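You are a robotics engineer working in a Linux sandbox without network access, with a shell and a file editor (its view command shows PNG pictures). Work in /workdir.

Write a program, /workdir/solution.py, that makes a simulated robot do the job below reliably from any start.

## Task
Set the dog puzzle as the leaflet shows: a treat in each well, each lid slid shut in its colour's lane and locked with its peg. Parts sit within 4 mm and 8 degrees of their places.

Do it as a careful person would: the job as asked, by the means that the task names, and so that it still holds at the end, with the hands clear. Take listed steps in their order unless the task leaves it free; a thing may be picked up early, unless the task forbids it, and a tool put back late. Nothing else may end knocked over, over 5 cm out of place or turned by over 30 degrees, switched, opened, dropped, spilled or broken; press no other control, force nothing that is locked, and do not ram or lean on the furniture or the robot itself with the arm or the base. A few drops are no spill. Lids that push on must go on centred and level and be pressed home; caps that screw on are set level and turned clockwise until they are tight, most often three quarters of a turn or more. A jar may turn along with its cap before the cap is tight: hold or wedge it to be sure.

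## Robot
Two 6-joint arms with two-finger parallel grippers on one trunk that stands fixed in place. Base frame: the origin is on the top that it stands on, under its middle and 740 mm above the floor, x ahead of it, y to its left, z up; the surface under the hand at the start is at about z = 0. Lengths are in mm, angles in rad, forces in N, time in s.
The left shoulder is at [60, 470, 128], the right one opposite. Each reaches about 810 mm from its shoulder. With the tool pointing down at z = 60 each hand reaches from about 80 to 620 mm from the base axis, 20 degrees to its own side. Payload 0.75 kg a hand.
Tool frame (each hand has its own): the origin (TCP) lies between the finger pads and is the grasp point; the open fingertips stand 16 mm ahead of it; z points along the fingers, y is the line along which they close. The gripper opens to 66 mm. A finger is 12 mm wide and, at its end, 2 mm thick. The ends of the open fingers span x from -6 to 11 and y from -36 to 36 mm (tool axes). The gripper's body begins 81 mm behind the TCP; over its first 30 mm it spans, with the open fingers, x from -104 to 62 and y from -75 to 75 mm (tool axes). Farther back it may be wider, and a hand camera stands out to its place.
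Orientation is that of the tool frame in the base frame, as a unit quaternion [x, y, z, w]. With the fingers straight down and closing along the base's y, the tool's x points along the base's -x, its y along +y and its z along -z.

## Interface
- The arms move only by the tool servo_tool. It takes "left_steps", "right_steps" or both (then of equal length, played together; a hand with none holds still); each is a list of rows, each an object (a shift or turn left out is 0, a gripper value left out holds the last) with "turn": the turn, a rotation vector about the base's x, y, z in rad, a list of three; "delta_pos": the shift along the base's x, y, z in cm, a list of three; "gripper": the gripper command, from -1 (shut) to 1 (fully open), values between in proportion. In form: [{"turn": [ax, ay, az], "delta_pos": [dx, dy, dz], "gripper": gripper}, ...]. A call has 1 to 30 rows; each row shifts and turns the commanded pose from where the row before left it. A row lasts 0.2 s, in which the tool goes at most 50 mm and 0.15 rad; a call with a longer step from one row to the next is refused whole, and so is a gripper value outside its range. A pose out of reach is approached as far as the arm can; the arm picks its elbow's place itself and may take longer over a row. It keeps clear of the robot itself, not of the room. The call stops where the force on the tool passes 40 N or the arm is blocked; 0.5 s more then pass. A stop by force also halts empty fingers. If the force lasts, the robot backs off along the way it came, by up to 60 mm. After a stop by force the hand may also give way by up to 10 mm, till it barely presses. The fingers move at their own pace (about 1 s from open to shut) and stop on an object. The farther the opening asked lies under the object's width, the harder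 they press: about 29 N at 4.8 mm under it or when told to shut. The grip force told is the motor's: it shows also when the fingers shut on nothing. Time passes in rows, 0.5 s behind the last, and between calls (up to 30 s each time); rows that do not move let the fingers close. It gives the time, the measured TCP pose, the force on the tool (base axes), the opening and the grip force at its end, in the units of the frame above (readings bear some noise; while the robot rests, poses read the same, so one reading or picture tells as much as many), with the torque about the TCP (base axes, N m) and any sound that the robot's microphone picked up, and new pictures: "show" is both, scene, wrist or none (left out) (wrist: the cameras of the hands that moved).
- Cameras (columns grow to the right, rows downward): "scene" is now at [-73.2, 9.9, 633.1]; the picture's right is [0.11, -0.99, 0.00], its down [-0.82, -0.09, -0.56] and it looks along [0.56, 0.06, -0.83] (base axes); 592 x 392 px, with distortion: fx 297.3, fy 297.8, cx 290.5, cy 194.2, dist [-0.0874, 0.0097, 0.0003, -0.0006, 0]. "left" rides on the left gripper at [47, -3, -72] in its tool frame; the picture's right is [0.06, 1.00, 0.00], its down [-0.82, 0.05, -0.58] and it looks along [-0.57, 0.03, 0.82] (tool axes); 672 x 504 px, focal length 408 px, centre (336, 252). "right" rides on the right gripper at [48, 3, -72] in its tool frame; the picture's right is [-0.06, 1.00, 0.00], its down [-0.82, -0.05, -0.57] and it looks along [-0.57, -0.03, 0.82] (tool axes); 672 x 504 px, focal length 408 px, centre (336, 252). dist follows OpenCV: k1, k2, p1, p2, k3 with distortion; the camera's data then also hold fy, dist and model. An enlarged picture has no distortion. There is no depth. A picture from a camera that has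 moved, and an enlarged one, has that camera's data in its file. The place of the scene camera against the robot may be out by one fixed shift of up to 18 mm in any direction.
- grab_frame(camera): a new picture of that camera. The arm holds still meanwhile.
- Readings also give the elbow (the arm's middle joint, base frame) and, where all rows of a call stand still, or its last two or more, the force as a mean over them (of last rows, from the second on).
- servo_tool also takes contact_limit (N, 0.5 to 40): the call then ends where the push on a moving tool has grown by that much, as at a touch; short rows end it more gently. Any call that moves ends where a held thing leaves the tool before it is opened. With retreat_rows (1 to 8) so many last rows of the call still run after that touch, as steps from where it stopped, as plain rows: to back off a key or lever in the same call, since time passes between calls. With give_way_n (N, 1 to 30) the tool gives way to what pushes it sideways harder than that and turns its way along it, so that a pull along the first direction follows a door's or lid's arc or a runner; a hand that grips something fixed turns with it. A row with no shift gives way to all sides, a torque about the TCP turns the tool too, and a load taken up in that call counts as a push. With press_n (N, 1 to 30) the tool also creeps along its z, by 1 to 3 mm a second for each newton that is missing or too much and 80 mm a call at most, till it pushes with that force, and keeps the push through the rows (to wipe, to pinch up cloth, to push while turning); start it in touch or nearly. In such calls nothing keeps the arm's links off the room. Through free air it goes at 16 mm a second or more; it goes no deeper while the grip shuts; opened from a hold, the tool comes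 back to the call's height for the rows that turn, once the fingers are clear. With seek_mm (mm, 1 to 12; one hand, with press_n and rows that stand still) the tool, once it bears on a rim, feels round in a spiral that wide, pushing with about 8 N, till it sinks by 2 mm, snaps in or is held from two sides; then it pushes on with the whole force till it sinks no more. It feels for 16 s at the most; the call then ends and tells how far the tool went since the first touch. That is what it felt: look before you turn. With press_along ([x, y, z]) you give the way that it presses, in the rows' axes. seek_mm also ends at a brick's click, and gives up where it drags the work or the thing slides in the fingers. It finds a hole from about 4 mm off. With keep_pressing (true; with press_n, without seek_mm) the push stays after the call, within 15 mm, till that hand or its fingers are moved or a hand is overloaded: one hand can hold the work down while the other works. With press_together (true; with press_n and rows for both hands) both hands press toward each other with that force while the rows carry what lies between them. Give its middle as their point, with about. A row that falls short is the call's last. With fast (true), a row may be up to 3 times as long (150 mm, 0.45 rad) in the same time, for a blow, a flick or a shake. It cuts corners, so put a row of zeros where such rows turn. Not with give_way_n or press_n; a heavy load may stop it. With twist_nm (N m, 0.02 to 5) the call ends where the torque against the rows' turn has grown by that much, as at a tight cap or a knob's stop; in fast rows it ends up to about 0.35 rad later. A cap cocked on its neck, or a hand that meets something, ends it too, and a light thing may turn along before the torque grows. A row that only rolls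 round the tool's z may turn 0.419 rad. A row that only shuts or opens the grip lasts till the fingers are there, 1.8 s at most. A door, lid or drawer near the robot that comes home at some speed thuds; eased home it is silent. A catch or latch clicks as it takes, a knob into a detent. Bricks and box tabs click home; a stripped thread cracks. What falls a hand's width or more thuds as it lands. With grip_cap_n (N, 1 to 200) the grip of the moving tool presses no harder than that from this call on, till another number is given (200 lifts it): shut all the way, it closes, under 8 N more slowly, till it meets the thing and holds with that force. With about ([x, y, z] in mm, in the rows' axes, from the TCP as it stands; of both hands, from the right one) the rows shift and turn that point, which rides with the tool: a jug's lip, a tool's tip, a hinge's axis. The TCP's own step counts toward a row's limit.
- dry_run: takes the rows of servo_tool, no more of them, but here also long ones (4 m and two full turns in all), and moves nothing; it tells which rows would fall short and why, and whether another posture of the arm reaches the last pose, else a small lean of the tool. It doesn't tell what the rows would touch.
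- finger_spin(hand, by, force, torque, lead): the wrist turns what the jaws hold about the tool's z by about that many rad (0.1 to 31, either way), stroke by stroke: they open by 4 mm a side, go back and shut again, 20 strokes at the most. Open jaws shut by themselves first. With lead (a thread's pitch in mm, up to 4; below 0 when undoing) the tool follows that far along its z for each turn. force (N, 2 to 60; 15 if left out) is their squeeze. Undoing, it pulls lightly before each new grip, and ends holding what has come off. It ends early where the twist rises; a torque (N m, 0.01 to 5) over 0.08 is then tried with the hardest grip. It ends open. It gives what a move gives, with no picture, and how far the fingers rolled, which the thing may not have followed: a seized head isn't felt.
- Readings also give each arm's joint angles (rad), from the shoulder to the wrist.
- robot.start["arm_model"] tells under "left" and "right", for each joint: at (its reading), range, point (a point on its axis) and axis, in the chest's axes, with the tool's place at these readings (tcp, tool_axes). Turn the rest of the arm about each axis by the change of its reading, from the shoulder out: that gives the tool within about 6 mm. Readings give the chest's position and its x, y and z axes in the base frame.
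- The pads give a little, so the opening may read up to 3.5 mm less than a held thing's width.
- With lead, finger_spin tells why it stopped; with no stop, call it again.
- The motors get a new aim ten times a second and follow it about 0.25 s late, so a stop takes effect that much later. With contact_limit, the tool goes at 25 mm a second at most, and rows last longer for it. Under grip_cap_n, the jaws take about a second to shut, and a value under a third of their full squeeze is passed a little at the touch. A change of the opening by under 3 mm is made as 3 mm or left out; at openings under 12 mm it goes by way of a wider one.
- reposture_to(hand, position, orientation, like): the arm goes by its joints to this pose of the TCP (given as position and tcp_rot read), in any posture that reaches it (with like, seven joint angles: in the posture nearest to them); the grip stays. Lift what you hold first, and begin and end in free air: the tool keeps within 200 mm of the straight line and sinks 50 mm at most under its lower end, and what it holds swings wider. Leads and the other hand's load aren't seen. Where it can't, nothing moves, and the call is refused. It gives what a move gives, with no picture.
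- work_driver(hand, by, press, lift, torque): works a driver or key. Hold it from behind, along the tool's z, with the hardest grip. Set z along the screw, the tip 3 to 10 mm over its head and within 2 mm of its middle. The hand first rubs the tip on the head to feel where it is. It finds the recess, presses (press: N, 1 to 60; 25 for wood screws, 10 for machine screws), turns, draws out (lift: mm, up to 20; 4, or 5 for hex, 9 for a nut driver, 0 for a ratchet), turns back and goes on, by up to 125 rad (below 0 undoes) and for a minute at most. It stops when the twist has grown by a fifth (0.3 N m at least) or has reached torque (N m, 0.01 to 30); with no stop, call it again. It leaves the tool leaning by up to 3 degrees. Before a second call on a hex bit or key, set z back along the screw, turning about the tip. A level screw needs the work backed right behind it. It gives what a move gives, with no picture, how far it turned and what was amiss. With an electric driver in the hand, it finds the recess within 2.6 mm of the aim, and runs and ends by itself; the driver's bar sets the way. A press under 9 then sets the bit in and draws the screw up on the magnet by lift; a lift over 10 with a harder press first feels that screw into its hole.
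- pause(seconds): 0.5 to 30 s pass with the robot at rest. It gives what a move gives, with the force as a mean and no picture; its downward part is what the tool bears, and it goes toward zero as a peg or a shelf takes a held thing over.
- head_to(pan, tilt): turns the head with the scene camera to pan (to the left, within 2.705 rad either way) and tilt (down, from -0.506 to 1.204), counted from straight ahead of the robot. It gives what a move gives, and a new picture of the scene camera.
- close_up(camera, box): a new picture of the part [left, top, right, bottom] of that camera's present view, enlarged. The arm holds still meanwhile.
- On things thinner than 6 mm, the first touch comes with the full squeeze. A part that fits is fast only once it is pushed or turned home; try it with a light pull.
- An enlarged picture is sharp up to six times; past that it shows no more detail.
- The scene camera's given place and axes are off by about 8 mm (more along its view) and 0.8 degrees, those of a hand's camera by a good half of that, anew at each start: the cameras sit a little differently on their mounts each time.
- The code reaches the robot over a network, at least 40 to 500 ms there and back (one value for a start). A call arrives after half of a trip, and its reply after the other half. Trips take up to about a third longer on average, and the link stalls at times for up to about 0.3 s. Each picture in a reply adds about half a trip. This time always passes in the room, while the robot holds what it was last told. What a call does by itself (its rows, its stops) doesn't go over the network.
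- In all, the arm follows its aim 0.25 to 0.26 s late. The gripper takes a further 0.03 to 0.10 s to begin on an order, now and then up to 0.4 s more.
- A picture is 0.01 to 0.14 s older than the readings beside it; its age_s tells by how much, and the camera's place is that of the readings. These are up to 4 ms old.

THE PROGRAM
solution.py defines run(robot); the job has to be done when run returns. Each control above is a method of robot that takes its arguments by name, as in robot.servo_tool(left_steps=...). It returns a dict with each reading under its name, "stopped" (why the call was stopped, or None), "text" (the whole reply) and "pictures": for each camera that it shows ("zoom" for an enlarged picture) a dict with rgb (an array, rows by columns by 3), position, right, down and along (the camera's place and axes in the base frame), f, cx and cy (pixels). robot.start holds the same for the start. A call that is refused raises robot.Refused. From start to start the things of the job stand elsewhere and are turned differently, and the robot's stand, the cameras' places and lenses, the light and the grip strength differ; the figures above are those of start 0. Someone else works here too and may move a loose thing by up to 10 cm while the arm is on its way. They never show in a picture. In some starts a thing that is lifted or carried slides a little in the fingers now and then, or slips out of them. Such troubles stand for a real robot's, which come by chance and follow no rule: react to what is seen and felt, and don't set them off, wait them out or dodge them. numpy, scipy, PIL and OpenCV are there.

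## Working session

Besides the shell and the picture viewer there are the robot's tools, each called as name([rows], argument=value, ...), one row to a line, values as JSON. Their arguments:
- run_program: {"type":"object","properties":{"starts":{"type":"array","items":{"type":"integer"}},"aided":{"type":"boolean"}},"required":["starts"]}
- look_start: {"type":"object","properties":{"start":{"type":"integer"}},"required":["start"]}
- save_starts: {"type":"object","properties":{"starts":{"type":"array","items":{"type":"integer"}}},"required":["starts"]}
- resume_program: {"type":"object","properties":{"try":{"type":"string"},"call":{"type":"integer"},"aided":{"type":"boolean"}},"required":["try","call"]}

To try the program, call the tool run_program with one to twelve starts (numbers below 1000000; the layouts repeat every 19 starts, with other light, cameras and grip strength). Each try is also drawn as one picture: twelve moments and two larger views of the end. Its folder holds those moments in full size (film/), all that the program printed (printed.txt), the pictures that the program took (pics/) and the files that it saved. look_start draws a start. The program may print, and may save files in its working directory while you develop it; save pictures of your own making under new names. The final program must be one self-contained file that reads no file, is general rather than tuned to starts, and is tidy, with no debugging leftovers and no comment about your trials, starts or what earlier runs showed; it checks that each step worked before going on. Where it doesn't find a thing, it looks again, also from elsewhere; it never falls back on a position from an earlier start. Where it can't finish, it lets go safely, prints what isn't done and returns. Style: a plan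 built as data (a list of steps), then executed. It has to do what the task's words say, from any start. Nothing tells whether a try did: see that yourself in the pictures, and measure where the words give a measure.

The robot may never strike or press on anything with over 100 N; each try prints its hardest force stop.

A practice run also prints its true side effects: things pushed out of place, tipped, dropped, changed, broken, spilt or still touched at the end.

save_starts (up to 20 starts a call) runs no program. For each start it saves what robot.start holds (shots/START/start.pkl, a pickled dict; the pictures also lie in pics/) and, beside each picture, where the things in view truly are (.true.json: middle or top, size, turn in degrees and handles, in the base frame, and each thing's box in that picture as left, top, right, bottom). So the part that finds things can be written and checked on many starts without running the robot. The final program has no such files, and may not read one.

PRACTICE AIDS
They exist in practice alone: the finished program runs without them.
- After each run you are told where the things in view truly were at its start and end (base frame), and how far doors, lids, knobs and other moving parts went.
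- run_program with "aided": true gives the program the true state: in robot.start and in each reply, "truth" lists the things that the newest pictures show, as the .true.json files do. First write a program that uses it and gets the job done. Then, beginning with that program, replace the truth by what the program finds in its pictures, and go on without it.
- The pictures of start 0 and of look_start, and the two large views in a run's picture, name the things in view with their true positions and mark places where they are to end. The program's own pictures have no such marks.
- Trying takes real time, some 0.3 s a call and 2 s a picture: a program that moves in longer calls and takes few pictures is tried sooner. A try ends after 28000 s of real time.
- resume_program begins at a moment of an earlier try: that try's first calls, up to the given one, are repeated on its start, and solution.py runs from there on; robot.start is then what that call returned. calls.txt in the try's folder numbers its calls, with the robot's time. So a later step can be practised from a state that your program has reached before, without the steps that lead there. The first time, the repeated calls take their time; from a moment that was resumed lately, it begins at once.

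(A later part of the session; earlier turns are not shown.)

```bash
cd /workdir; ls; wc -l src/*; cat dev/build.sh; cat dev/hook.py
```

```text
dev
pics
runs
shots
solution.py
src
start0
   14 src/00_head.py
  145 src/10_geometry.py
  165 src/20_models.py
  282 src/30_vision.py
   94 src/35_finding.py
  233 src/40_arm.py
  168 src/50_planner.py
  269 src/60_world.py
  406 src/70_job.py
 1776 total
#!/bin/bash
# build.sh [final]
cd /workdir
if [ "$1" = final ]; then cat src/*.py > solution.py; else cat src/*.py dev/hook.py > solution.py; fi
python -c "import ast;ast.parse(open('/workdir/solution.py').read())" && wc -l solution.py


# ================= dev hook =================
import pickle as _pk, traceback as _tb, os as _os
CASES = []
LOG, DBG, _S = [], [], {'t': 0, 'truth': {}, 'fits': [], 'n': 0, 'ov': {}}
def dbg(*a): DBG.append('%4d %4.0f ' % (_S['n'], _S['t']) + ' '.join(str(x) for x in a))
def _f(v, d=1): return '(' + ' '.join('%.*f' % (d, x) for x in np.ravel(v)) + ')'
class _Logged:
    def __init__(s, r):
        s._r = r; s.Refused = r.Refused; s.start = r.start; s._log('start', {}, r.start)
    def _log(s, name, k, o):
        o = dict(o); _S['t'] = o.get('t', _S['t']); _S['n'] = len(LOG)
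        if o.get('pictures') and 'truth' in o: _S['truth'] = o['truth']
        o['pictures'] = {c: dict(p, rgb=None) for c, p in o.get('pictures', {}).items()}
        LOG.append((name, k, o))
        if name == 'dry_run': dbg('dry', o['text'][:200].replace('\n', ' '))
    def __getattr__(s, name):
        def call(**k):
            o = getattr(s._r, name)(**k); s._log(name, k, o); return o
        return call
def _truth(shape, pose):
    key = 'board' if shape is None else 'dog treat' if shape is TREAT else COLOUR_NAMES[shape.colour] + ' sl' if shape.kind == 'lid' else {RED: 'round', BLUE: 'square', YELLOW: 'six', GREEN: 'oval'}[shape.colour]
    T = [shift(*t['centre'][:2], t['foot_top_z'][0]) @ turn(2, t['yaw'] * DEG) for t in _S['truth'] if key in t['name']]
    return min(T, key=lambda t: norm(t[:3, 3] - pose[:3, 3])) if T else None
def _err(shape, pose):
    if pose is None: return 'None'
    T = _truth(shape, pose); k = shape.symmetry if shape else 1
    return _f(pose[:3, 3]) + ' h%.1f t%.1f' % (heading(pose) / DEG, tilt(pose) / DEG) + ('' if T is None else ' err' + _f((pose - T)[:3, 3]) + '%.1f' % (wrap((heading(pose) - heading(T)) * k) / k / DEG))
def _draw(view, outline, fit, tag):
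    im = _S['ov'].get(_S['n'])
    im = np.clip(view.image, 0, 255).astype(np.uint8)[..., ::-1].copy() if im is None else cv2.imdecode(im, 1)
    px = view.project(transform(fit.pose, outline(view, fit.pose)[0]))
    for u, k in zip(px, view.shows(px)):
        if k: cv2.circle(im, tuple(np.rint(u).astype(int).tolist()), 1, (0, 255, 0) if outline == BOARD.outline else (255, 0, 255), -1)
    cv2.putText(im, '%d %s %d/%d' % (_S['n'], tag, fit.matched, fit.expected), (4, 16 if outline == BOARD.outline else 34), 0, 0.55, (255, 255, 255), 2)
    _S['ov'][_S['n']] = cv2.imencode('.jpg', im, [cv2.IMWRITE_JPEG_QUALITY, 88])[1]
def _wrap(owner, name, after=None, before=None):
    g = globals(); f = g.get(name) if owner is None else getattr(owner, name, None)
    if f is None: return
    def w(*a, **k):
        if before: before(*a, **k)
        r = None
        try:
            r = f(*a, **k); return r
        except Setback as e:
            if not getattr(e, 'seen', 0): e.seen = 1; dbg('SETBACK', name, e)
            raise
        finally:
            try:
                if after: after(r, *a, **k)
            except Exception as e: dbg('hookerr', name, repr(e))
    if owner is None: g[name] = w
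    else: setattr(owner, name, w)
def _fs():
    s = ' '.join('%d/%d' % (f.matched, f.expected) for f in _S['fits']); _S['fits'] = []; return s
def _best(r, view, shape, poses, cov):
    _S['fits'].append(r)
    if 'last' not in _S or r.share > _S['last'][2].share: _S['last'] = (view, part_outline(shape), r, str(shape))
    CASES.append(dict(n=_S['n'], shape=str(shape), poses=np.array(poses), cov=cov, board=view.board, hidden=cv2.imencode('.png', view.hidden)[1], pose=r.pose, matched=r.matched, expected=r.expected))
def _part_done(tag):
    if 'last' in _S: _draw(*_S.pop('last'))
    return tag + ' ' + _fs()
_wrap(None, 'fit_part', _best)
_wrap(None, 'fit_board', lambda r, view, *a, **k: (dbg('fit_board', r.matched, r.expected), _draw(view, BOARD.outline, r, 'board') if r.share > .3 else 0))
_wrap(None, 'fit_fingers', lambda r, *a: dbg('fingers %.2f' % r.share))
_wrap(None, 'fit_edges', lambda r, view, outline, *a: _S.setdefault('bf', []).append(r) if outline == BOARD.outline else 0)
_wrap(None, 'calibrate', lambda r, arms, s, b: dbg('cal', len(s), 'chi %.1f' % r[2], _f(r[0][s[-1].arm][:6]), _err(None, r[1])))
def _wb(r, w, arm, view, *a, **k):
    F = _S['bf']; _draw(view, BOARD.outline, F[0], 'board'); dbg('  board', ' '.join('%d/%d' % (f.matched, f.expected) for f in F), _err(None, w.board))
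_wrap(World, 'watch_board', _wb, lambda *a, **k: _S.update(bf=[]))
_wrap(World, 'watch_load', lambda r, w, p, *a, **k: dbg(_part_done('  load'), 'pad', _f(transform(p.hold, PAD)), 'lean %.1f side %.1f' % (np.arctan2(p.hold[2, 0], -p.hold[2, 2]) / DEG, p.hold[2, 1] / DEG), _err(p.shape, p.arm.pose @ inverse(p.hold))))
def _ws(r, w, arm, p, *a, **k):
    s = _part_done('  part')
    if p.pose is None or w.floor(p.pose[:3, 3]) == 0: return dbg(s, _err(p.shape, p.pose))
    B, T, seat = _truth(None, w.board), _truth(p.shape, p.pose), inverse(w.board) @ p.pose
    dbg(s, 'seat', _f(seat[:3, 3]), 'h%.1f t%.1f' % (heading(seat) / DEG, tilt(seat) / DEG), '' if B is None or T is None else 'true' + _f((inverse(B) @ T)[:3, 3]))
_wrap(World, 'watch_part', _ws)
def _route(r, arm, goal, balls, solids):
    g = clearances(arm.true_pose(arm.kinematics.joints(np.array([arm.aim, *arm.route(r)])), arm.errors), balls, solids).min(-1)
    if g.min() < min(g[0], g[-1], 12) - 3 or g.min() < -4: dbg('    ROUTE tight', arm.side, len(r), _f([g[0], g.min(), g[-1]]))
_wrap(None, 'find_route', _route)
_wrap(World, 'find_parts', lambda r, w, *a, **k: [dbg('  leaflet', None if w.leaflet is None else _f(w.leaflet[:2, 3], 0))] + [dbg('  found', p.shape, _err(p.shape, p.pose)) for p in w.parts if p.seat is None and not p.arm])
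_wrap(World, 'find_board', lambda r, w: dbg('  scene board', _err(None, w.board)))
_wrap(World, 'search', lambda r, w, p: dbg('  search', p.shape, _err(p.shape, p.pose)))
def _gl(r, arm, goal, tip=PAD, *a, **k):
    dbg('    glide', ' '.join(_f(x) for x in _S['tr']).replace('-0.0', '0.0'), 'z%.0f' % transform(goal, tip)[2], 'F' + _f(arm.reply[arm.side + '_contact_force'], 0)); _S['goal'] = None
_wrap(Arm, 'glide', _gl, lambda arm, goal, tip=PAD, *a, **k: _S.update(goal=(goal, tip), tr=[arm.lack(goal, tip)]))
_wrap(Arm, 'nudge', lambda r, arm, *a, **k: _S['tr'].append(arm.lack(*_S['goal'])) if _S.get('goal') else 0)
_wrap(Arm, 'grip', lambda r, arm, o, *a: dbg('    grip %.1f -> %.1f' % (o, arm.opening), arm.reply[arm.side + '_gripper_force']))
_wrap(Job, 'plan_pick', lambda r, j, p, s: r and dbg('  plan', r[0].side, 'lean %.0f' % (np.arctan2(r[1][2, 0], -r[1][2, 2]) / DEG), 'span %.0f' % r[0].kinematics.span(p.pose @ r[1])))
for _n in ('set_part', 'slide_lid'): _wrap(Job, _n, None, lambda j, s: dbg('STEP', s.text))
for _n in ('stand_aside', 'recover', 'insert', 'review'): _wrap(Job, _n, None, lambda *a, _n=_n, **k: dbg(' ', _n))
_run = run
def run(robot):
    try:
        _run(_Logged(robot))
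    except Exception:
        print('CRASH', _tb.format_exc()); dbg('CRASH', _tb.format_exc())
    finally:
        open('dbg.txt', 'w').write('\n'.join(DBG) + '\n')
        _pk.dump(_S['ov'], open('ov.pkl', 'wb'))
        _pk.dump(CASES, open('cases.pkl', 'wb'))
        _pk.dump(LOG, open('log.pkl', 'wb'))
```

```bash
cd /workdir; cat src/00_head.py src/10_geometry.py src/20_models.py
```

```text
"""Sets the dog puzzle: treats into the wells, lids slid shut in their lanes, pegs into their holes.

Lengths are in mm and angles in rad; a pose is a 4 x 4 matrix. The scene camera finds the things
and a planner picks hand and grasp. The motors' readings are too coarse for the fits, so every
grasp and placement is steered by fitting models of the board and the part to the hand's picture.
"""
from dataclasses import dataclass, field

import cv2
import numpy as np
from scipy.optimize import least_squares
from scipy.spatial.transform import Rotation


# ---------------------------------------------------------------- geometry

X, Y, Z = np.eye(3)
DEG = np.pi / 180


def first(pair):
    return pair[0]


def shift(x=0.0, y=0.0, z=0.0):
    """The pose of a translation; arrays give a stack of poses."""
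    offset = np.stack(np.broadcast_arrays(x, y, z), -1)
    pose = np.tile(np.eye(4), offset.shape[:-1] + (1, 1))
    pose[..., :3, 3] = offset
    return pose


def turn(axis, angle):
    """The pose of a rotation about axis 0, 1 or 2; an array gives a stack of poses."""
    pose = np.tile(np.eye(4), np.shape(angle) + (1, 1))
    i, j = (axis + 1) % 3, (axis + 2) % 3
    pose[..., i, i] = pose[..., j, j] = np.cos(angle)
    pose[..., j, i] = np.sin(angle)
    pose[..., i, j] = -np.sin(angle)
    return pose


def inverse(pose):
    return np.linalg.inv(pose)


def transform(pose, points):
    return np.asarray(points, float) @ np.swapaxes(pose[..., :3, :3], -1, -2) + (
        pose[:3, 3] if pose.ndim == 2 else pose[..., None, :3, 3])


def from_vector(vector):
    """The pose given by a rotation vector followed by a translation."""
    pose = shift(*vector[3:])
    pose[:3, :3] = Rotation.from_rotvec(vector[:3]).as_matrix()
    return pose


def to_vector(pose):
    return np.r_[Rotation.from_matrix(pose[:3, :3]).as_rotvec(), pose[:3, 3]]


def about(point, motion):
    """The motion, with its rotation taken about a point instead of the origin."""
    return shift(*point) @ motion @ shift(*-np.asarray(point))


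def difference(goal, pose):
    """Rotation vector and translation, in the outer axes, that lead from pose to goal."""
    return np.r_[Rotation.from_matrix(goal[:3, :3] @ pose[:3, :3].T).as_rotvec(), goal[:3, 3] - pose[:3, 3]]


def moved(pose, step):
    """The pose after a step of the kind that difference gives."""
    return about(pose[:3, 3], from_vector(step)) @ pose


def norm(vector):
    return np.linalg.norm(vector, axis=-1)


def unit(vector):
    return vector / np.maximum(norm(vector), 1e-9)[..., None]


def heading(pose):
    return np.arctan2(pose[1, 0] - pose[0, 1], pose[0, 0] + pose[1, 1])


def tilt(pose):
    return np.arccos(np.clip(pose[2, 2], -1, 1))


def wrap(angle):
    return (angle + np.pi) % (2 * np.pi) - np.pi


def levelled(pose, height=None):
    """The pose stood upright, and put at a height if one is given."""
    x, y, z = pose[:3, 3]
    return shift(x, y, z if height is None else height) @ turn(2, heading(pose))


def grid(*axes):
    return np.stack(np.meshgrid(*axes, indexing="ij"), -1).reshape(-1, len(axes))


def tool_down(yaw, lean=0.0):
    """Fingers down, leaning about their closing line; at yaw 0 they lean toward +x."""
    return turn(2, yaw) @ turn(1, np.pi - lean)


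class Kinematics:
    """A six-joint arm with a spherical wrist, dimensioned from the robot's own arm model."""

    def __init__(self, model, chest):
        folded, points, axes = np.eye(4), [], []
        for angle, point, axis in zip(model["at"], model["point"], model["axis"]):
            points.append(transform(folded, point))
            axes.append(folded[:3, :3] @ axis)
            folded = folded @ about(point, from_vector(np.r_[-angle * np.array(axis), 0, 0, 0]))
        used = [0, 1, 3, 4, 5, 6]
        signs = np.sign(np.sum(axes, 1))[used]
        self.limits = np.sort(np.array(model["range"])[used] * signs[:, None], 1)
        self.shoulder = points[1] + [0, 0, chest[2]]
        self.upper = (points[3] - points[1]) * [1, 0, 1]
        self.fore = points[5][2] - points[3][2]
        self.hand = transform(folded, model["tcp"])[2] - points[5][2]

    def frames(self, joints):
        """The frame behind each joint, then the tool's."""
        q = np.moveaxis(np.asarray(joints), -1, 0)
        links = [shift(*self.shoulder) @ turn(2, q[0]), turn(1, q[1]), shift(*self.upper) @ turn(1, q[2]),
                 shift(z=self.fore) @ turn(2, q[3]), turn(1, q[4]), turn(2, q[5]), shift(z=self.hand)]
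        for i in range(1, len(links)):
            links[i] = links[i - 1] @ links[i]
        return links

    def tool(self, joints):
        return self.frames(joints)[-1]

    def joints(self, tool):
        """Elbow-up joint angles of a tool pose; out of reach, the arm is stretched toward it."""
        x, y, z = np.moveaxis(tool[..., :3, 3] - self.hand * tool[..., :3, 2] - self.shoulder, -1, 0)
        radius, upper = np.hypot(x, y), norm(self.upper)
        crank = np.arctan2(self.upper[0], self.upper[2])
        bend = np.arccos(np.clip((radius**2 + z**2 - upper**2 - self.fore**2) / (2 * upper * self.fore), -1, 1))
        waist, elbow = np.arctan2(y, x), bend + crank
        lift = np.arctan2(radius, z) - np.arctan2(self.fore * np.sin(bend), upper + self.fore * np.cos(bend)) - crank
        wrist = turn(1, -lift - elbow) @ turn(2, -waist) @ tool
        return np.stack([waist, lift, elbow, np.arctan2(wrist[..., 1, 2], wrist[..., 0, 2]),
                         np.arccos(np.clip(wrist[..., 2, 2], -1, 1)),
                         np.arctan2(wrist[..., 2, 1], -wrist[..., 2, 0])], -1)

    def span(self, tool):
        """The distance from shoulder to wrist."""
        return norm(tool[..., :3, 3] - self.hand * tool[..., :3, 2] - self.shoulder)


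# ---------------------------------------------------------------- the things

OTHER, RED, BLUE, YELLOW, GREEN, BROWN, WOOD, DARK, GLARE = range(9)
COLOUR_NAMES = {RED: "red", BLUE: "blue", YELLOW: "yellow", GREEN: "green"}

# The board's frame lies under its middle: x runs across the lanes, y from the dots to the wells.
LANE_X = {RED: -112.5, BLUE: -37.5, YELLOW: 37.5, GREEN: 112.5}
BOARD_HALF = np.array([156.0, 92.0])
DECK_Z, RAIL_Z, LIP_Z = 30.2, 37.7, 42.0
LANE_HALF, GAP_HALF = 26.3, 20.1
DOT_Y, RAIL_Y, HOLE_Y, LIP_Y, WELL_Y, WALL_Y = -78.0, -74.0, -0.95, 21.9, 48.1, 80.0
DOT_RADIUS, WELL_RADIUS = 7.85, 18.95
FLOOR_Z = 10.0              # of the wells and the holes
LID_SHUT_Y, LID_LAID_Y = 50.0, -20.0


def ellipse(a, b, count=32):
    angles = np.arange(count) * 2 * np.pi / count
    return np.c_[a * np.cos(angles), b * np.sin(angles)]


def peg_section(colour, grow=0.0):
    """The outline of a peg as it stands in the board, grown by a margin."""
    if colour == RED:
        return ellipse(12.0 + grow, 12.0 + grow)
    if colour == GREEN:
        return ellipse(15.4 + grow, 8.5 + grow)
    sides, across, first = (4, 11.0, np.pi / 4) if colour == BLUE else (6, 11.5, np.pi / 6)
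    angles = first + np.arange(sides) * 2 * np.pi / sides
    return np.c_[np.cos(angles), np.sin(angles)] * (across + grow) / np.cos(np.pi / sides)


def plate_section(grow=0.0):
    x, y, cut = 25.0 + grow, 30.0 + grow, 3.9
    quarter = np.array([[x, y - cut], [x - cut, y]])
    return np.vstack([quarter * signs for signs in grid([1, -1], [1, -1])])


def prism(section, low, high, bevels):
    """The corners of an upright convex piece with bevelled lower and upper rims."""
    levels = [(low, -bevels[0]), (low + bevels[0], 0.0), (high - bevels[1], 0.0), (high, -bevels[1])]
    return np.vstack([np.pad(section(grow), ((0, 0), (0, 1)), constant_values=z) for z, grow in levels])


def disc(radius):
    return lambda grow: ellipse(radius + grow, radius + grow)


@dataclass(eq=False)
class Shape:
    """A part as a union of convex pieces; its frame lies in the middle of its underside."""
    kind: str
    colour: int
    pieces: list
    height: float
    symmetry: int           # equal positions per full turn
    tumbles: list           # the turns that lay it on another side
    seats: np.ndarray       # where the board can hold it, in the board's frame

    @property
    def corners(self):
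        return np.vstack(self.pieces)

    @property
    def middle(self):
        return np.array([0, 0, self.height / 2])

    @property
    def width(self):
        """Across its narrowest side, where the fingers take it."""
        return np.ptp(self.pieces[-1][:, :2], axis=0).min()

    @property
    def ends(self):
        """The motions that leave it looking the same, with either end up."""
        return [np.eye(4)] if self.kind == "lid" else [np.eye(4), about(self.middle, turn(0, np.pi))]

    def __str__(self):
        return f"{COLOUR_NAMES.get(self.colour, 'dog')} {self.kind}"

    def rests(self, tumbled):
        """Poses in which it can rest on a level top, with its middle over the origin."""
        turns = [turn(2, yaw) for yaw in np.arange(0, 360 / self.symmetry, 15) * DEG]
        if tumbled:
            turns += [turn(2, yaw) @ side for side in self.tumbles
                      for yaw in np.arange(0, 360 if self.kind == "lid" else 180, 15) * DEG]
        poses = [pose @ shift(*-self.middle) for pose in turns]
        return [shift(z=-transform(pose, self.corners)[:, 2].min()) @ pose for pose in poses]


YAWS = 24                   # headings tried per full turn; a round part has that many equal positions
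PLATE_HEIGHT, KNOB_RADIUS = 6.6, 10.8
ON_SIDE = [turn(1, 90 * DEG)]
TREAT = Shape("treat", BROWN, [prism(disc(12.9), 0, 16, (2.0, 2.0))], 16.0, YAWS, ON_SIDE,
              shift(list(LANE_X.values()), WELL_Y, FLOOR_Z))
LIDS = {colour: Shape("lid", colour, [prism(plate_section, 0, PLATE_HEIGHT, (0.8, 0.9)),
                                      prism(disc(KNOB_RADIUS), PLATE_HEIGHT, 31, (0.0, 2.0))], 31.0, 2,
                      [turn(1, 121 * DEG), turn(0, 129 * DEG), turn(1, 180 * DEG)],
                      shift(x, np.arange(LID_SHUT_Y, -45, -5), DECK_Z))
        for colour, x in LANE_X.items()}
PEGS = {colour: Shape("peg", colour, [prism(lambda grow, c=colour: peg_section(c, grow), 0, 52, (1.8, 2.2))],
                      52.0, symmetry, [turn(0, 90 * DEG)] if colour == GREEN else ON_SIDE,
                      shift(LANE_X[colour], HOLE_Y, np.arange(FLOOR_Z, DECK_Z, 5)))
        for colour, symmetry in {RED: YAWS, BLUE: 4, YELLOW: 6, GREEN: 2}.items()}

# The leaflet's frame lies under its middle: x runs along it, y to its back.
LEAFLET = np.array([[x, y, z] for x in (-210, 210) for y, z in ((-92, 0), (55, 265), (96, 0))], float)

HOLE, RIM, RAIL, DOT = range(4)


class BoardModel:
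    """Points along the board's edges, and the boxes that can hide them."""

    def __init__(self):
        self.samples, boxes = [], [[[-BOARD_HALF[0], WALL_Y, DECK_Z], [*BOARD_HALF, LIP_Z]]]
        for colour, x in LANE_X.items():
            self.ring(peg_section(colour, 0.47) + [x, HOLE_Y], DECK_Z, HOLE, 3.0)
            self.ring(ellipse(WELL_RADIUS, WELL_RADIUS) + [x, WELL_Y], DECK_Z, HOLE, 4.0)
            self.ring(ellipse(DOT_RADIUS, DOT_RADIUS, 16) + [x, DOT_Y], DECK_Z, DOT + colour - RED, 3.0)
            self.line([x - GAP_HALF, WALL_Y, LIP_Z], [x + GAP_HALF, WALL_Y, LIP_Z], RAIL)
        lanes, (right, back) = np.array(list(LANE_X.values())), BOARD_HALF
        for half, low, high, front, rear in ((LANE_HALF, DECK_Z, RAIL_Z, RAIL_Y, LIP_Y),
                                             (GAP_HALF, RAIL_Z, LIP_Z, LIP_Y, WALL_Y)):
            for a, b in zip(np.r_[-right, lanes + half], np.r_[lanes - half, right]):
                self.line([a, rear, high], [a, front, high], RIM if a == -right else RAIL)
                self.line([a, front, high], [b, front, high], RAIL)
                self.line([b, front, high], [b, rear, high], RIM if b == right else RAIL)
                boxes.append([[a, front, low], [b, WALL_Y, high]])
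        self.line([right, back, LIP_Z], [-right, back, LIP_Z], RIM)
        self.line([6 - right, -back - 0.2, DECK_Z], [right - 6, -back - 0.2, DECK_Z], RIM)
        self.points, self.tangents, self.kinds = (np.concatenate(column) for column in zip(*self.samples))
        self.boxes = np.array(boxes)

    def line(self, start, end, kind, spacing=6.0):
        run = np.subtract(end, start)
        count = max(1, round(norm(run) / spacing))
        self.samples.append((start + (np.arange(count)[:, None] + 0.5) / count * run,
                             np.tile(unit(run), (count, 1)), np.full(count, kind)))

    def ring(self, outline, z, kind, spacing):
        for start, end in zip(outline, np.roll(outline, -1, 0)):
            self.line(np.r_[start, z], np.r_[end, z], kind, spacing)

    def hides(self, points, pose):
        """Which points of the board's frame it hides from a camera in whose frame it lies at pose."""
        rays = inverse(pose)[:3, 3] - points
        rays[np.abs(rays) < 1e-6] = 1e-6
        enter = (self.boxes[None, :, 0] + 0.05 - points[:, None]) / rays[:, None]
        leave = (self.boxes[None, :, 1] - 0.05 - points[:, None]) / rays[:, None]
        boxed = np.maximum(enter, leave).min(2) > np.maximum(np.minimum(enter, leave).max(2), 0)
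        exits = (points + rays * (DECK_Z - points[:, 2:]) / rays[:, 2:])[:, :2]
        through_well = norm(exits[:, None] - grid(list(LANE_X.values()), [WELL_Y])).min(1) < WELL_RADIUS
        return boxed.any(1) | ((points[:, 2] < DECK_Z - 1.5) & (np.abs(exits) < BOARD_HALF).all(1) & ~through_well)

    def outline(self, view, pose):
        """The edge points that a camera sees when the board lies at pose in its frame."""
        seen = ~self.hides(self.points, pose)
        return self.points[seen], self.tangents[seen], self.kinds[seen]


BOARD = BoardModel()
BOARD_CORNERS = grid(*zip([*-BOARD_HALF, 0], [*BOARD_HALF, LIP_Z]))
```

```bash
cd /workdir; cat src/30_vision.py src/35_finding.py
```

```text
# ---------------------------------------------------------------- pictures

# Colour classes after grey balance, as ranges of hue in degrees, each with its least saturation.
HUES = {RED: [(-20, 11, 0.33)], BROWN: [(11, 26, 0.33)], WOOD: [(26, 50, 0.25)],
        YELLOW: [(39.5, 68, 0.48), (35.5, 68, 0.7)], GREEN: [(75, 145, 0.25)], BLUE: [(200, 240, 0.27)]}


def likeness(image, colours):
    """How well the pixels suit each of these colour classes: from 0 to 1, and one half on its border."""
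    hue, saturation, value = np.moveaxis(cv2.cvtColor(image, cv2.COLOR_RGB2HSV), -1, 0)
    hue, chroma = (hue + 60) % 360 - 60, saturation * value

    def margin(low, high, least):
        return np.min([(hue - low) / 12, (high - hue) / 12, (saturation - least) / 0.3, (chroma - 16) / 20], 0)

    return [np.clip(0.5 + np.max([margin(*span) for span in HUES[colour]], 0), 0, 1) for colour in colours]


def classify(image):
    value = np.maximum(np.maximum(image[..., 0], image[..., 1]), image[..., 2])
    labels = np.select([value < 62, value > 205], [DARK, GLARE], OTHER).astype(np.uint8)
    for colour, suits in zip(HUES, likeness(image, HUES)):
        labels[suits > 0.5] = colour
    return labels


def grey_of(picture):
    """A camera's colour cast, taken from the grey table that fills most of its picture."""
    height, width = picture["rgb"].shape[:2]
    pixels = picture["rgb"][height // 8:-height // 8:2, width // 5:-width // 5:2].reshape(-1, 3).astype(float)
    tint = pixels / np.maximum(pixels.mean(1, keepdims=True), 1)
    lit, grey = (pixels.max(1) > 60) & (pixels.max(1) < 200), np.ones(3)
    for tolerance in (0.17, 0.08):
        near = lit & (np.abs(tint - grey).max(1) < tolerance)
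        if near.sum() > 300:
            grey = np.median(tint[near], 0)
    return grey


class View:
    """An undistorted, colour-balanced picture with its pixels sorted into colour classes."""

    def __init__(self, picture, grey):
        rgb = np.asarray(picture["rgb"], np.float32)
        self.focal, self.centre = picture["f"], np.array([picture["cx"], picture["cy"]]) - 0.5
        if np.any(picture.get("dist", 0)):
            lens = np.array([[self.focal, 0, self.centre[0]], [0, picture["fy"], self.centre[1]], [0, 0, 1]])
            ideal = lens.copy()
            ideal[1, 1] = self.focal
            rgb = cv2.undistort(rgb, lens, np.asarray(picture["dist"], float), None, ideal)
        self.size = np.array(rgb.shape[1::-1])
        self.read = shift(*picture["position"])
        self.read[:3, :3] = Rotation.from_matrix(np.c_[picture["right"], picture["down"], picture["along"]]).as_matrix()
        self.image = cv2.GaussianBlur(rgb / grey.astype(np.float32), (0, 0), 0.7)
        self.labels = classify(self.image)
        self.hidden = np.zeros(self.labels.shape, np.uint8)
        self.board = None           # the board's pose before the camera, where it may hide parts
        self.contrast = None

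    def project(self, points):
        return points[..., :2] / np.maximum(points[..., 2:], 5.0) * self.focal + self.centre

    def ray(self, pixels):
        flat = (np.asarray(pixels, float) - self.centre) / self.focal
        return np.concatenate([flat, np.ones(flat.shape[:-1] + (1,))], -1)

    def on_level(self, camera, pixels, height):
        """Where the pixels' rays meet a level plane, for a camera at this pose."""
        rays = self.ray(pixels) @ camera[:3, :3].T
        return camera[:3, 3] + rays * ((height - camera[2, 3]) / np.minimum(rays[..., 2], -0.05))[..., None]

    def lookup(self, layer, pixels):
        index = np.clip(np.rint(pixels).astype(int), 0, self.size - 1)
        return layer[index[..., 1], index[..., 0]]

    def shows(self, pixels, margin=4):
        return ((pixels > margin) & (pixels < self.size - margin - 1)).all(-1) & (self.lookup(self.hidden, pixels) == 0)

    def polygons(self, pieces, pose):
        """The silhouette of each convex piece that lies in front of the camera."""
        placed = [transform(pose, piece) for piece in pieces]
        return [cv2.convexHull(self.project(piece).astype(np.float32))[:, 0]
                for piece in placed if piece[:, 2].max() > 20]

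    def mask(self, pieces, pose, grow=0):
        mask = np.zeros(self.labels.shape, np.uint8)
        for polygon in self.polygons(pieces, pose):
            cv2.fillConvexPoly(mask, np.rint(polygon * 8).astype(np.int32), 1, shift=3)
        return cv2.dilate(mask, np.ones((2 * grow + 1,) * 2, np.uint8)) if grow else mask

    def hide(self, pieces, pose, grow=3):
        self.hidden |= self.mask(pieces, pose, grow)

    def edges(self, pose, points, tangents):
        """Pixels, pixel tangents and outward normals of model edge points."""
        pixels = self.project(transform(pose, points))
        along = unit(self.project(transform(pose, points + 0.1 * tangents)) - pixels)
        return pixels, along, along[:, ::-1] * [-1, 1]

    def find_edges(self, pixels, along, normals, radius, rate):
        """Looks along each normal for the best step in colour; gives its offset and whether there is one.

        rate(steps, inner, outer) weighs each candidate by its step and the colours on its two sides.
        """
        offsets = np.arange(-radius - 3, radius + 3.1, 0.5)
        track = pixels[:, None] + offsets[:, None] * normals[:, None]
        profile = sum(cv2.remap(self.image, (track + side * along[:, None]).astype(np.float32), None,
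                                cv2.INTER_LINEAR, borderMode=cv2.BORDER_REPLICATE) for side in (-1.2, 0, 1.2)) / 3
        sides = (profile[:, :-2] + profile[:, 1:-1] + profile[:, 2:]) / 3
        steps = profile[:, 6:-4] - profile[:, 4:-6]
        strength = norm(steps)
        peak = np.zeros(strength.shape, bool)
        peak[:, 1:-1] = (strength[:, 1:-1] >= strength[:, :-2]) & (strength[:, 1:-1] > strength[:, 2:])
        offsets = offsets[5:-5]
        contrast = strength / (profile[:, 5:-5].mean(2) + 25)
        score = np.sqrt(contrast) * (contrast > 0.04) * peak * rate(steps, sides[:, :-8], sides[:, 8:])
        score *= self.shows(track[:, 5:-5], 2) * np.exp(-0.5 * (offsets / radius) ** 2)
        rows, best = np.arange(len(pixels)), score.argmax(1).clip(1, len(offsets) - 2)
        before, at, after = (strength[rows, best + k] for k in (-1, 0, 1))
        fraction = np.clip(0.5 * (before - after) / np.minimum(before - 2 * at + after, -1e-6), -1, 1)
        return offsets[best] + 0.5 * fraction, score[rows, best] > 0


@dataclass
class Fit:
    """A model's pose in the camera's frame."""
    pose: np.ndarray
    information: np.ndarray     # of a small motion in the model's frame, from the picture alone
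    matched: int
    expected: int

    @property
    def share(self):
        return self.matched / max(self.expected, 1)


def adjoint(pose):
    """Turns a small motion given in pose's frame into the same motion given in the outer frame."""
    matrix = np.kron(np.eye(2), pose[:3, :3])
    matrix[3:, :3] = np.cross(pose[:3, 3], pose[:3, :3].T).T
    return matrix


@dataclass
class Prior:
    """An expected pose, with the covariance of a small motion in the model's frame."""
    pose: np.ndarray
    covariance: np.ndarray


def spread(turns, shifts, frame=np.eye(4)):
    """The covariance of independent turns about and shifts along the axes of a frame."""
    carry = adjoint(frame)
    return carry @ np.diag(np.r_[np.ones(3) * turns, np.ones(3) * shifts] ** 2) @ carry.T


def fit_edges(view, outline, rater, pose, prior, radii):
    """Moves a model until its edges lie on the picture's, looking ever nearer to them."""
    pull = np.linalg.inv(prior.covariance)
    for radius in radii:
        points, tangents, kinds = outline(view, pose)
        pixels, along, normals = view.edges(pose, points, tangents)
        shown = view.shows(pixels) & (transform(pose, points)[:, 2] > 20)
        if shown.sum() < 8:
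            return Fit(pose, np.zeros((6, 6)), 0, 0)
        offsets, found = view.find_edges(pixels[shown], along[shown], normals[shown], radius, rater(kinds[shown]))
        points, pixels, normals = (column[shown][found] for column in (points, pixels, normals))
        goals = (pixels * normals).sum(1) + offsets[found]
        for scale in np.array([0.6, 0.35, 0.25]) * radius:
            placed = transform(pose, points)
            errors = goals - (view.project(placed) * normals).sum(1)
            slope = np.c_[normals, -(normals * placed[:, :2]).sum(1) / placed[:, 2]] * view.focal / placed[:, 2:]
            slope = slope @ pose[:3, :3]
            jacobian = np.c_[np.cross(points, slope), slope]
            weights = 1 / (1 + (errors / scale) ** 2) ** 2 / max(1.3, 0.3 * radius) ** 2
            information = jacobian.T @ (jacobian * weights[:, None])
            gradient = jacobian.T @ (weights * errors) + pull @ to_vector(inverse(pose) @ prior.pose)
            pose = pose @ from_vector(np.linalg.solve(information + pull, gradient))
    return Fit(pose, information, int((np.abs(errors) < 1.0).sum()), int(shown.sum()))


def board_rater(kinds):
    kinds = kinds[:, None]

    def rate(steps, *sides):
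        inner, outer = map(classify, sides)
        wood_in, wood_out = (np.isin(side, (WOOD, BROWN, GLARE)) for side in (inner, outer))
        hole = wood_out & (wood_in | (inner == DARK)) & (steps.sum(2) > 0)
        dot = wood_out & (inner == kinds - DOT + RED)
        return np.select([kinds == HOLE, kinds >= DOT, kinds == RIM], [hole, dot, wood_in], wood_in & wood_out)
    return rate


def board_contrast(view):
    """Half-size maps of how well each pixel suits each kind of board edge, in 12 directions."""
    if view.contrast is None:
        wood = cv2.morphologyEx(np.isin(view.labels, (WOOD, BROWN)).astype(np.float32), cv2.MORPH_CLOSE, np.ones((3, 3)))
        inside = cv2.erode(np.maximum(wood, view.labels == DARK) * (view.hidden == 0), np.ones((5, 5)))
        inside *= cv2.dilate(wood, np.ones((9, 9)))
        angles = np.arange(12)[:, None, None] * np.pi / 6
        slopes = []
        for layer, weight in ((np.log(view.image.mean(2) + 15), inside), (wood, view.hidden == 0)):
            smooth = cv2.GaussianBlur(layer, (0, 0), 1.0)
            du, dv = (cv2.pyrDown(cv2.GaussianBlur(cv2.Sobel(smooth, -1, *order) * weight, (0, 0), 1.5))
                      for order in ((1, 0), (0, 1)))
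            slopes.append((du * np.cos(angles) + dv * np.sin(angles)).astype(np.float32))
        light, wooden = slopes
        view.contrast = np.stack([np.clip(2 * light, -1, 1), np.clip(-wooden, -0.5, 0.5),
                                  np.clip(2 * np.abs(light), 0, 0.4), np.clip(wooden, -1, 1)])
    return view.contrast


def search_board(view, poses, reach, keep):
    """Slides each trial pose over the picture by up to reach pixels; gives the best matches."""
    half = reach // 2
    maps = np.pad(board_contrast(view), ((0, 0), (0, 0), (2 * half,) * 2, (2 * half,) * 2))
    windows = np.lib.stride_tricks.sliding_window_view(maps, (2 * half + 1,) * 2, (2, 3))
    results = []
    for pose in poses:
        points, tangents, kinds = BOARD.outline(view, pose)
        pixels, _, normals = view.edges(pose, points, tangents)
        near = ((pixels > 2 - reach) & (pixels < view.size + reach - 4)).all(1) & (transform(pose, points)[:, 2] > 20)
        if near.sum() < 20:
            continue
        u, v = np.rint(pixels[near] / 2).astype(int).T + half
        bins = np.rint(np.arctan2(normals[near, 1], normals[near, 0]) * 6 / np.pi).astype(int) % 12
        votes = windows[np.minimum(kinds[near], DOT), bins, v, u].sum(0)
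        slide = 2.0 * (np.array(np.unravel_index(votes.argmax(), votes.shape))[::-1] - half)
        middle = pixels[near].mean(0)
        swing = np.cross(unit(view.ray(middle)), unit(view.ray(middle + slide)))
        results.append((votes.max(), from_vector(np.r_[swing, 0, 0, 0]) @ pose))
    return [pose for _, pose in sorted(results, key=lambda result: -result[0])[:keep]]


def fit_board(view, prior, poses, reach, keep=3):
    """The best fit of the board that starts from one of the trial poses."""
    fits = [fit_edges(view, BOARD.outline, board_rater, pose, prior, (12, 9, 6, 4, 3, 2))
            for pose in search_board(view, poses, reach, keep)]
    return max(fits, key=lambda fit: fit.matched - 0.3 * fit.expected, default=Fit(prior.pose, np.zeros((6, 6)), 0, 0))


def part_outline(shape):
    """A function that gives points along a part's silhouette, as BoardModel.outline does."""
    def outline(view, pose):
        points, tangents, polygons = [], [], []
        for piece in shape.pieces:
            pixels = view.project(transform(pose, piece)).astype(np.float32)
            order = cv2.convexHull(pixels, clockwise=True, returnPoints=False)[:, 0]
            loop = np.r_[order, order[0]]
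            lengths = np.r_[0, np.cumsum(norm(np.diff(pixels[loop], axis=0)))]
            marks = np.arange(0.5, lengths[-1], max(2.0, lengths[-1] / 160))
            side = np.searchsorted(lengths, marks) - 1
            runs = piece[loop[side + 1]] - piece[loop[side]]
            points.append(piece[loop[side]] + runs * ((marks - lengths[side]) / np.diff(lengths)[side])[:, None])
            tangents.append(unit(runs))
            polygons.append(pixels[order])
        for i, own in enumerate(points):
            pixels = view.project(transform(pose, own))
            for polygon in polygons[:i] + polygons[i + 1:]:
                free = np.array([cv2.pointPolygonTest(polygon, tuple(pixel), True) < -2 for pixel in pixels], bool)
                points[i], tangents[i], pixels = points[i][free], tangents[i][free], pixels[free]
        points, tangents = np.vstack(points), np.vstack(tangents)
        if view.board is not None:
            seen = ~BOARD.hides(transform(inverse(view.board) @ pose, points), view.board)
            points, tangents = points[seen], tangents[seen]
        return points, tangents, np.full(len(points), shape.colour)
    return outline


def part_rater(kinds):
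    def rate(steps, inner, outer):
        within, beyond = (likeness(side, kinds[:1])[0] for side in (inner, outer))
        telling = np.clip((within - beyond - 0.1) / 0.4, 0.15, 1) * (within > 0.3)
        return np.maximum(telling, 0.15 * (classify(inner) == GLARE))
    return rate


def fit_part(view, shape, poses, covariance):
    """The best fit of a part that starts from one of these poses in the camera's frame."""
    fits = [fit_edges(view, part_outline(shape), part_rater, pose, Prior(pose, covariance), radii)
            for pose in poses for radii in ((4, 3, 2), (10, 7, 5, 3, 2, 2))]
    return max(fits, key=lambda fit: fit.matched - 0.3 * fit.expected)
# ---------------------------------------------------------------- finding things

def spot_board(view, camera):
    """The board's rough pose, up to half a turn, from the patch of wood that has its size."""
    cell, origin = 4.0, np.array([-200.0, -700.0])
    cells = grid(np.arange(260), np.arange(350))
    pixels = view.project(transform(inverse(camera), np.c_[cells * cell + origin, np.full(len(cells), DECK_Z)]))
    labels, shown = view.lookup(view.labels, pixels), view.shows(pixels)
    wood = np.where(np.isin(labels, (WOOD, BROWN)), 1, np.where(labels == OTHER, -1, 0)) * shown
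    wood, best = wood.reshape(260, 350).astype(np.float32), (0.3, None)
    offsets = grid(*[np.arange(-55, 56) * cell] * 2)
    for yaw in np.arange(0, 180, 5) * DEG:
        outside = (np.abs(offsets @ turn(2, yaw)[:2, :2]) - BOARD_HALF).max(1).reshape(111, 111)
        template = (outside < 0) / (outside < 0).sum() - ((outside > 12) & (outside < 36)) / 3000
        scores = cv2.filter2D(wood, -1, template.astype(np.float32), borderType=cv2.BORDER_CONSTANT)
        if scores.max() > best[0]:
            middle = np.array(np.unravel_index(scores.argmax(), scores.shape)) * cell + origin
            best = scores.max(), shift(*middle) @ turn(2, yaw)
    return best[1]


def spot_leaflet(view, camera):
    """The leaflet's pose, from the outline of its bright face; None if nothing looks like it."""
    light = cv2.GaussianBlur(np.log(view.image.min(2) + 30), (0, 0), 1.2)
    foot, top = LEAFLET[0], LEAFLET[1]
    outline = [(foot * [u, 1, 1], unit(top - foot)) for u in np.linspace(-0.95, 0.95, 14)]
    outline += [((foot + v * (top - foot)) * [u, 1, 1], u * X) for u in (-1, 1) for v in np.linspace(0.04, 0.6, 7)]
    points, inward = np.array(outline).transpose(1, 0, 2)

    def score(places, depth):
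        poses = inverse(camera) @ shift(places[:, 0], places[:, 1]) @ turn(2, places[:, 2])
        inner, outer = (view.project(transform(poses, points + side * depth * inward)) for side in (1, -1))
        steps = np.clip(view.lookup(light, inner) - view.lookup(light, outer), -0.2, 0.3)
        return (steps * view.shows(inner) * view.shows(outer) * (view.lookup(view.labels, outer) != DARK)).mean(1)

    places = grid(np.arange(400, 860, 12), np.arange(-450, 451, 15), np.arange(-120, -59, 4) * DEG)
    best = places[score(places, 12).argmax()]
    places = best + grid(np.arange(-14, 15, 2), np.arange(-15, 16, 3), np.arange(-4, 5) * DEG)
    scores = score(places, 6)
    best = places[scores.argmax()]
    return shift(*best[:2]) @ turn(2, best[2]) if scores.max() > 0.08 else None


def match_silhouette(view, camera, shape, box, poses):
    """Slides the silhouette of each pose over a box of the picture; gives (score, pose) for each."""
    sight = inverse(camera)
    outlines = [view.polygons(shape.pieces, sight @ pose) for pose in poses]
    size = max(np.ptp(np.vstack(polygons), axis=0).max() for polygons in outlines)
    scale, side = 40 / size, 52
    corner = box[:2] - 0.8 * side / scale
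    own = view.labels == shape.colour
    evidence = np.dstack([own, view.labels == OTHER]) & (view.hidden == 0)[..., None]
    evidence = cv2.blur(evidence.astype(np.float32), (max(1, round(1 / scale)),) * 2)
    evidence = cv2.warpAffine(evidence, np.c_[np.eye(2), -corner] * scale, (box[2:] * scale + 1.6 * side).astype(int))
    matches = []
    for pose, polygons in zip(poses, outlines):
        middle = (np.vstack(polygons).min(0) + np.vstack(polygons).max(0)) / 2
        inside = np.zeros((side, side), np.uint8)
        for polygon in polygons:
            cv2.fillConvexPoly(inside, np.rint(((polygon - middle) * scale + side / 2) * 8).astype(np.int32), 1, shift=3)
        rim = cv2.dilate(inside, np.ones((9, 9), np.uint8)) - cv2.dilate(inside, np.ones((3, 3), np.uint8))
        template = (np.dstack([inside - 1.5 * rim, -0.7 * inside]) / inside.sum()).astype(np.float32)
        _, score, _, place = cv2.minMaxLoc(cv2.matchTemplate(evidence, template, cv2.TM_CCORR))
        centre = transform(pose, shape.middle)
        pixel = view.project(transform(sight, centre)) + (np.array(place) + side / 2) / scale + corner - middle
        matches.append((score, shift(*view.on_level(camera, pixel, centre[2]) - centre) @ pose))
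    return matches


def spot_parts(view, camera, shape, floor, tumbled, near=None, within=np.inf):
    """The best resting pose on each patch of the part's colour, as (score, pose), best first.

    floor(point) tells the height of what a part would rest on there.
    """
    own = ((view.labels == shape.colour) & (view.hidden == 0)).astype(np.uint8)
    _, _, stats, centroids = cv2.connectedComponentsWithStats(cv2.morphologyEx(own, cv2.MORPH_CLOSE, np.ones((3, 3))))
    rests, found = shape.rests(tumbled), []
    for (*box, area), centroid in zip(stats[1:], centroids[1:]):
        options = []
        for level in {floor(view.on_level(camera, centroid, z + shape.height / 2)) for z in (0, DECK_Z)}:
            point = view.on_level(camera, centroid, level + shape.height / 2)
            scale = transform(inverse(camera), point)[2] / view.focal
            if (not 100 < area * scale**2 < 12000 or scale * view.focal < 50 or norm(point[:2]) > 900
                    or (near is not None and norm(point[:2] - near[:2]) > within)):
                continue
            for _ in range(2):
                matches = match_silhouette(view, camera, shape, np.array(box), shift(*point[:2], level) @ rests)
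                score, pose = max(((score - 0.05 * (tilt(pose) > 0.1), pose) for score, pose in matches), key=first)
                point = transform(pose, shape.middle)
            (left, top), (right, bottom) = np.maximum(centroid + np.array([[-45], [45]]) / scale, 0).astype(int)
            crowding = np.clip(own[top:bottom, left:right].sum() / area - 1.3, 0, 1) * (shape.kind != "treat")
            options.append((score - 0.35 * crowding - 0.3 * (abs(floor(point) - level) > 15), pose))
        found += sorted(options, key=first)[-1:]
    return sorted(found, key=first, reverse=True)
```

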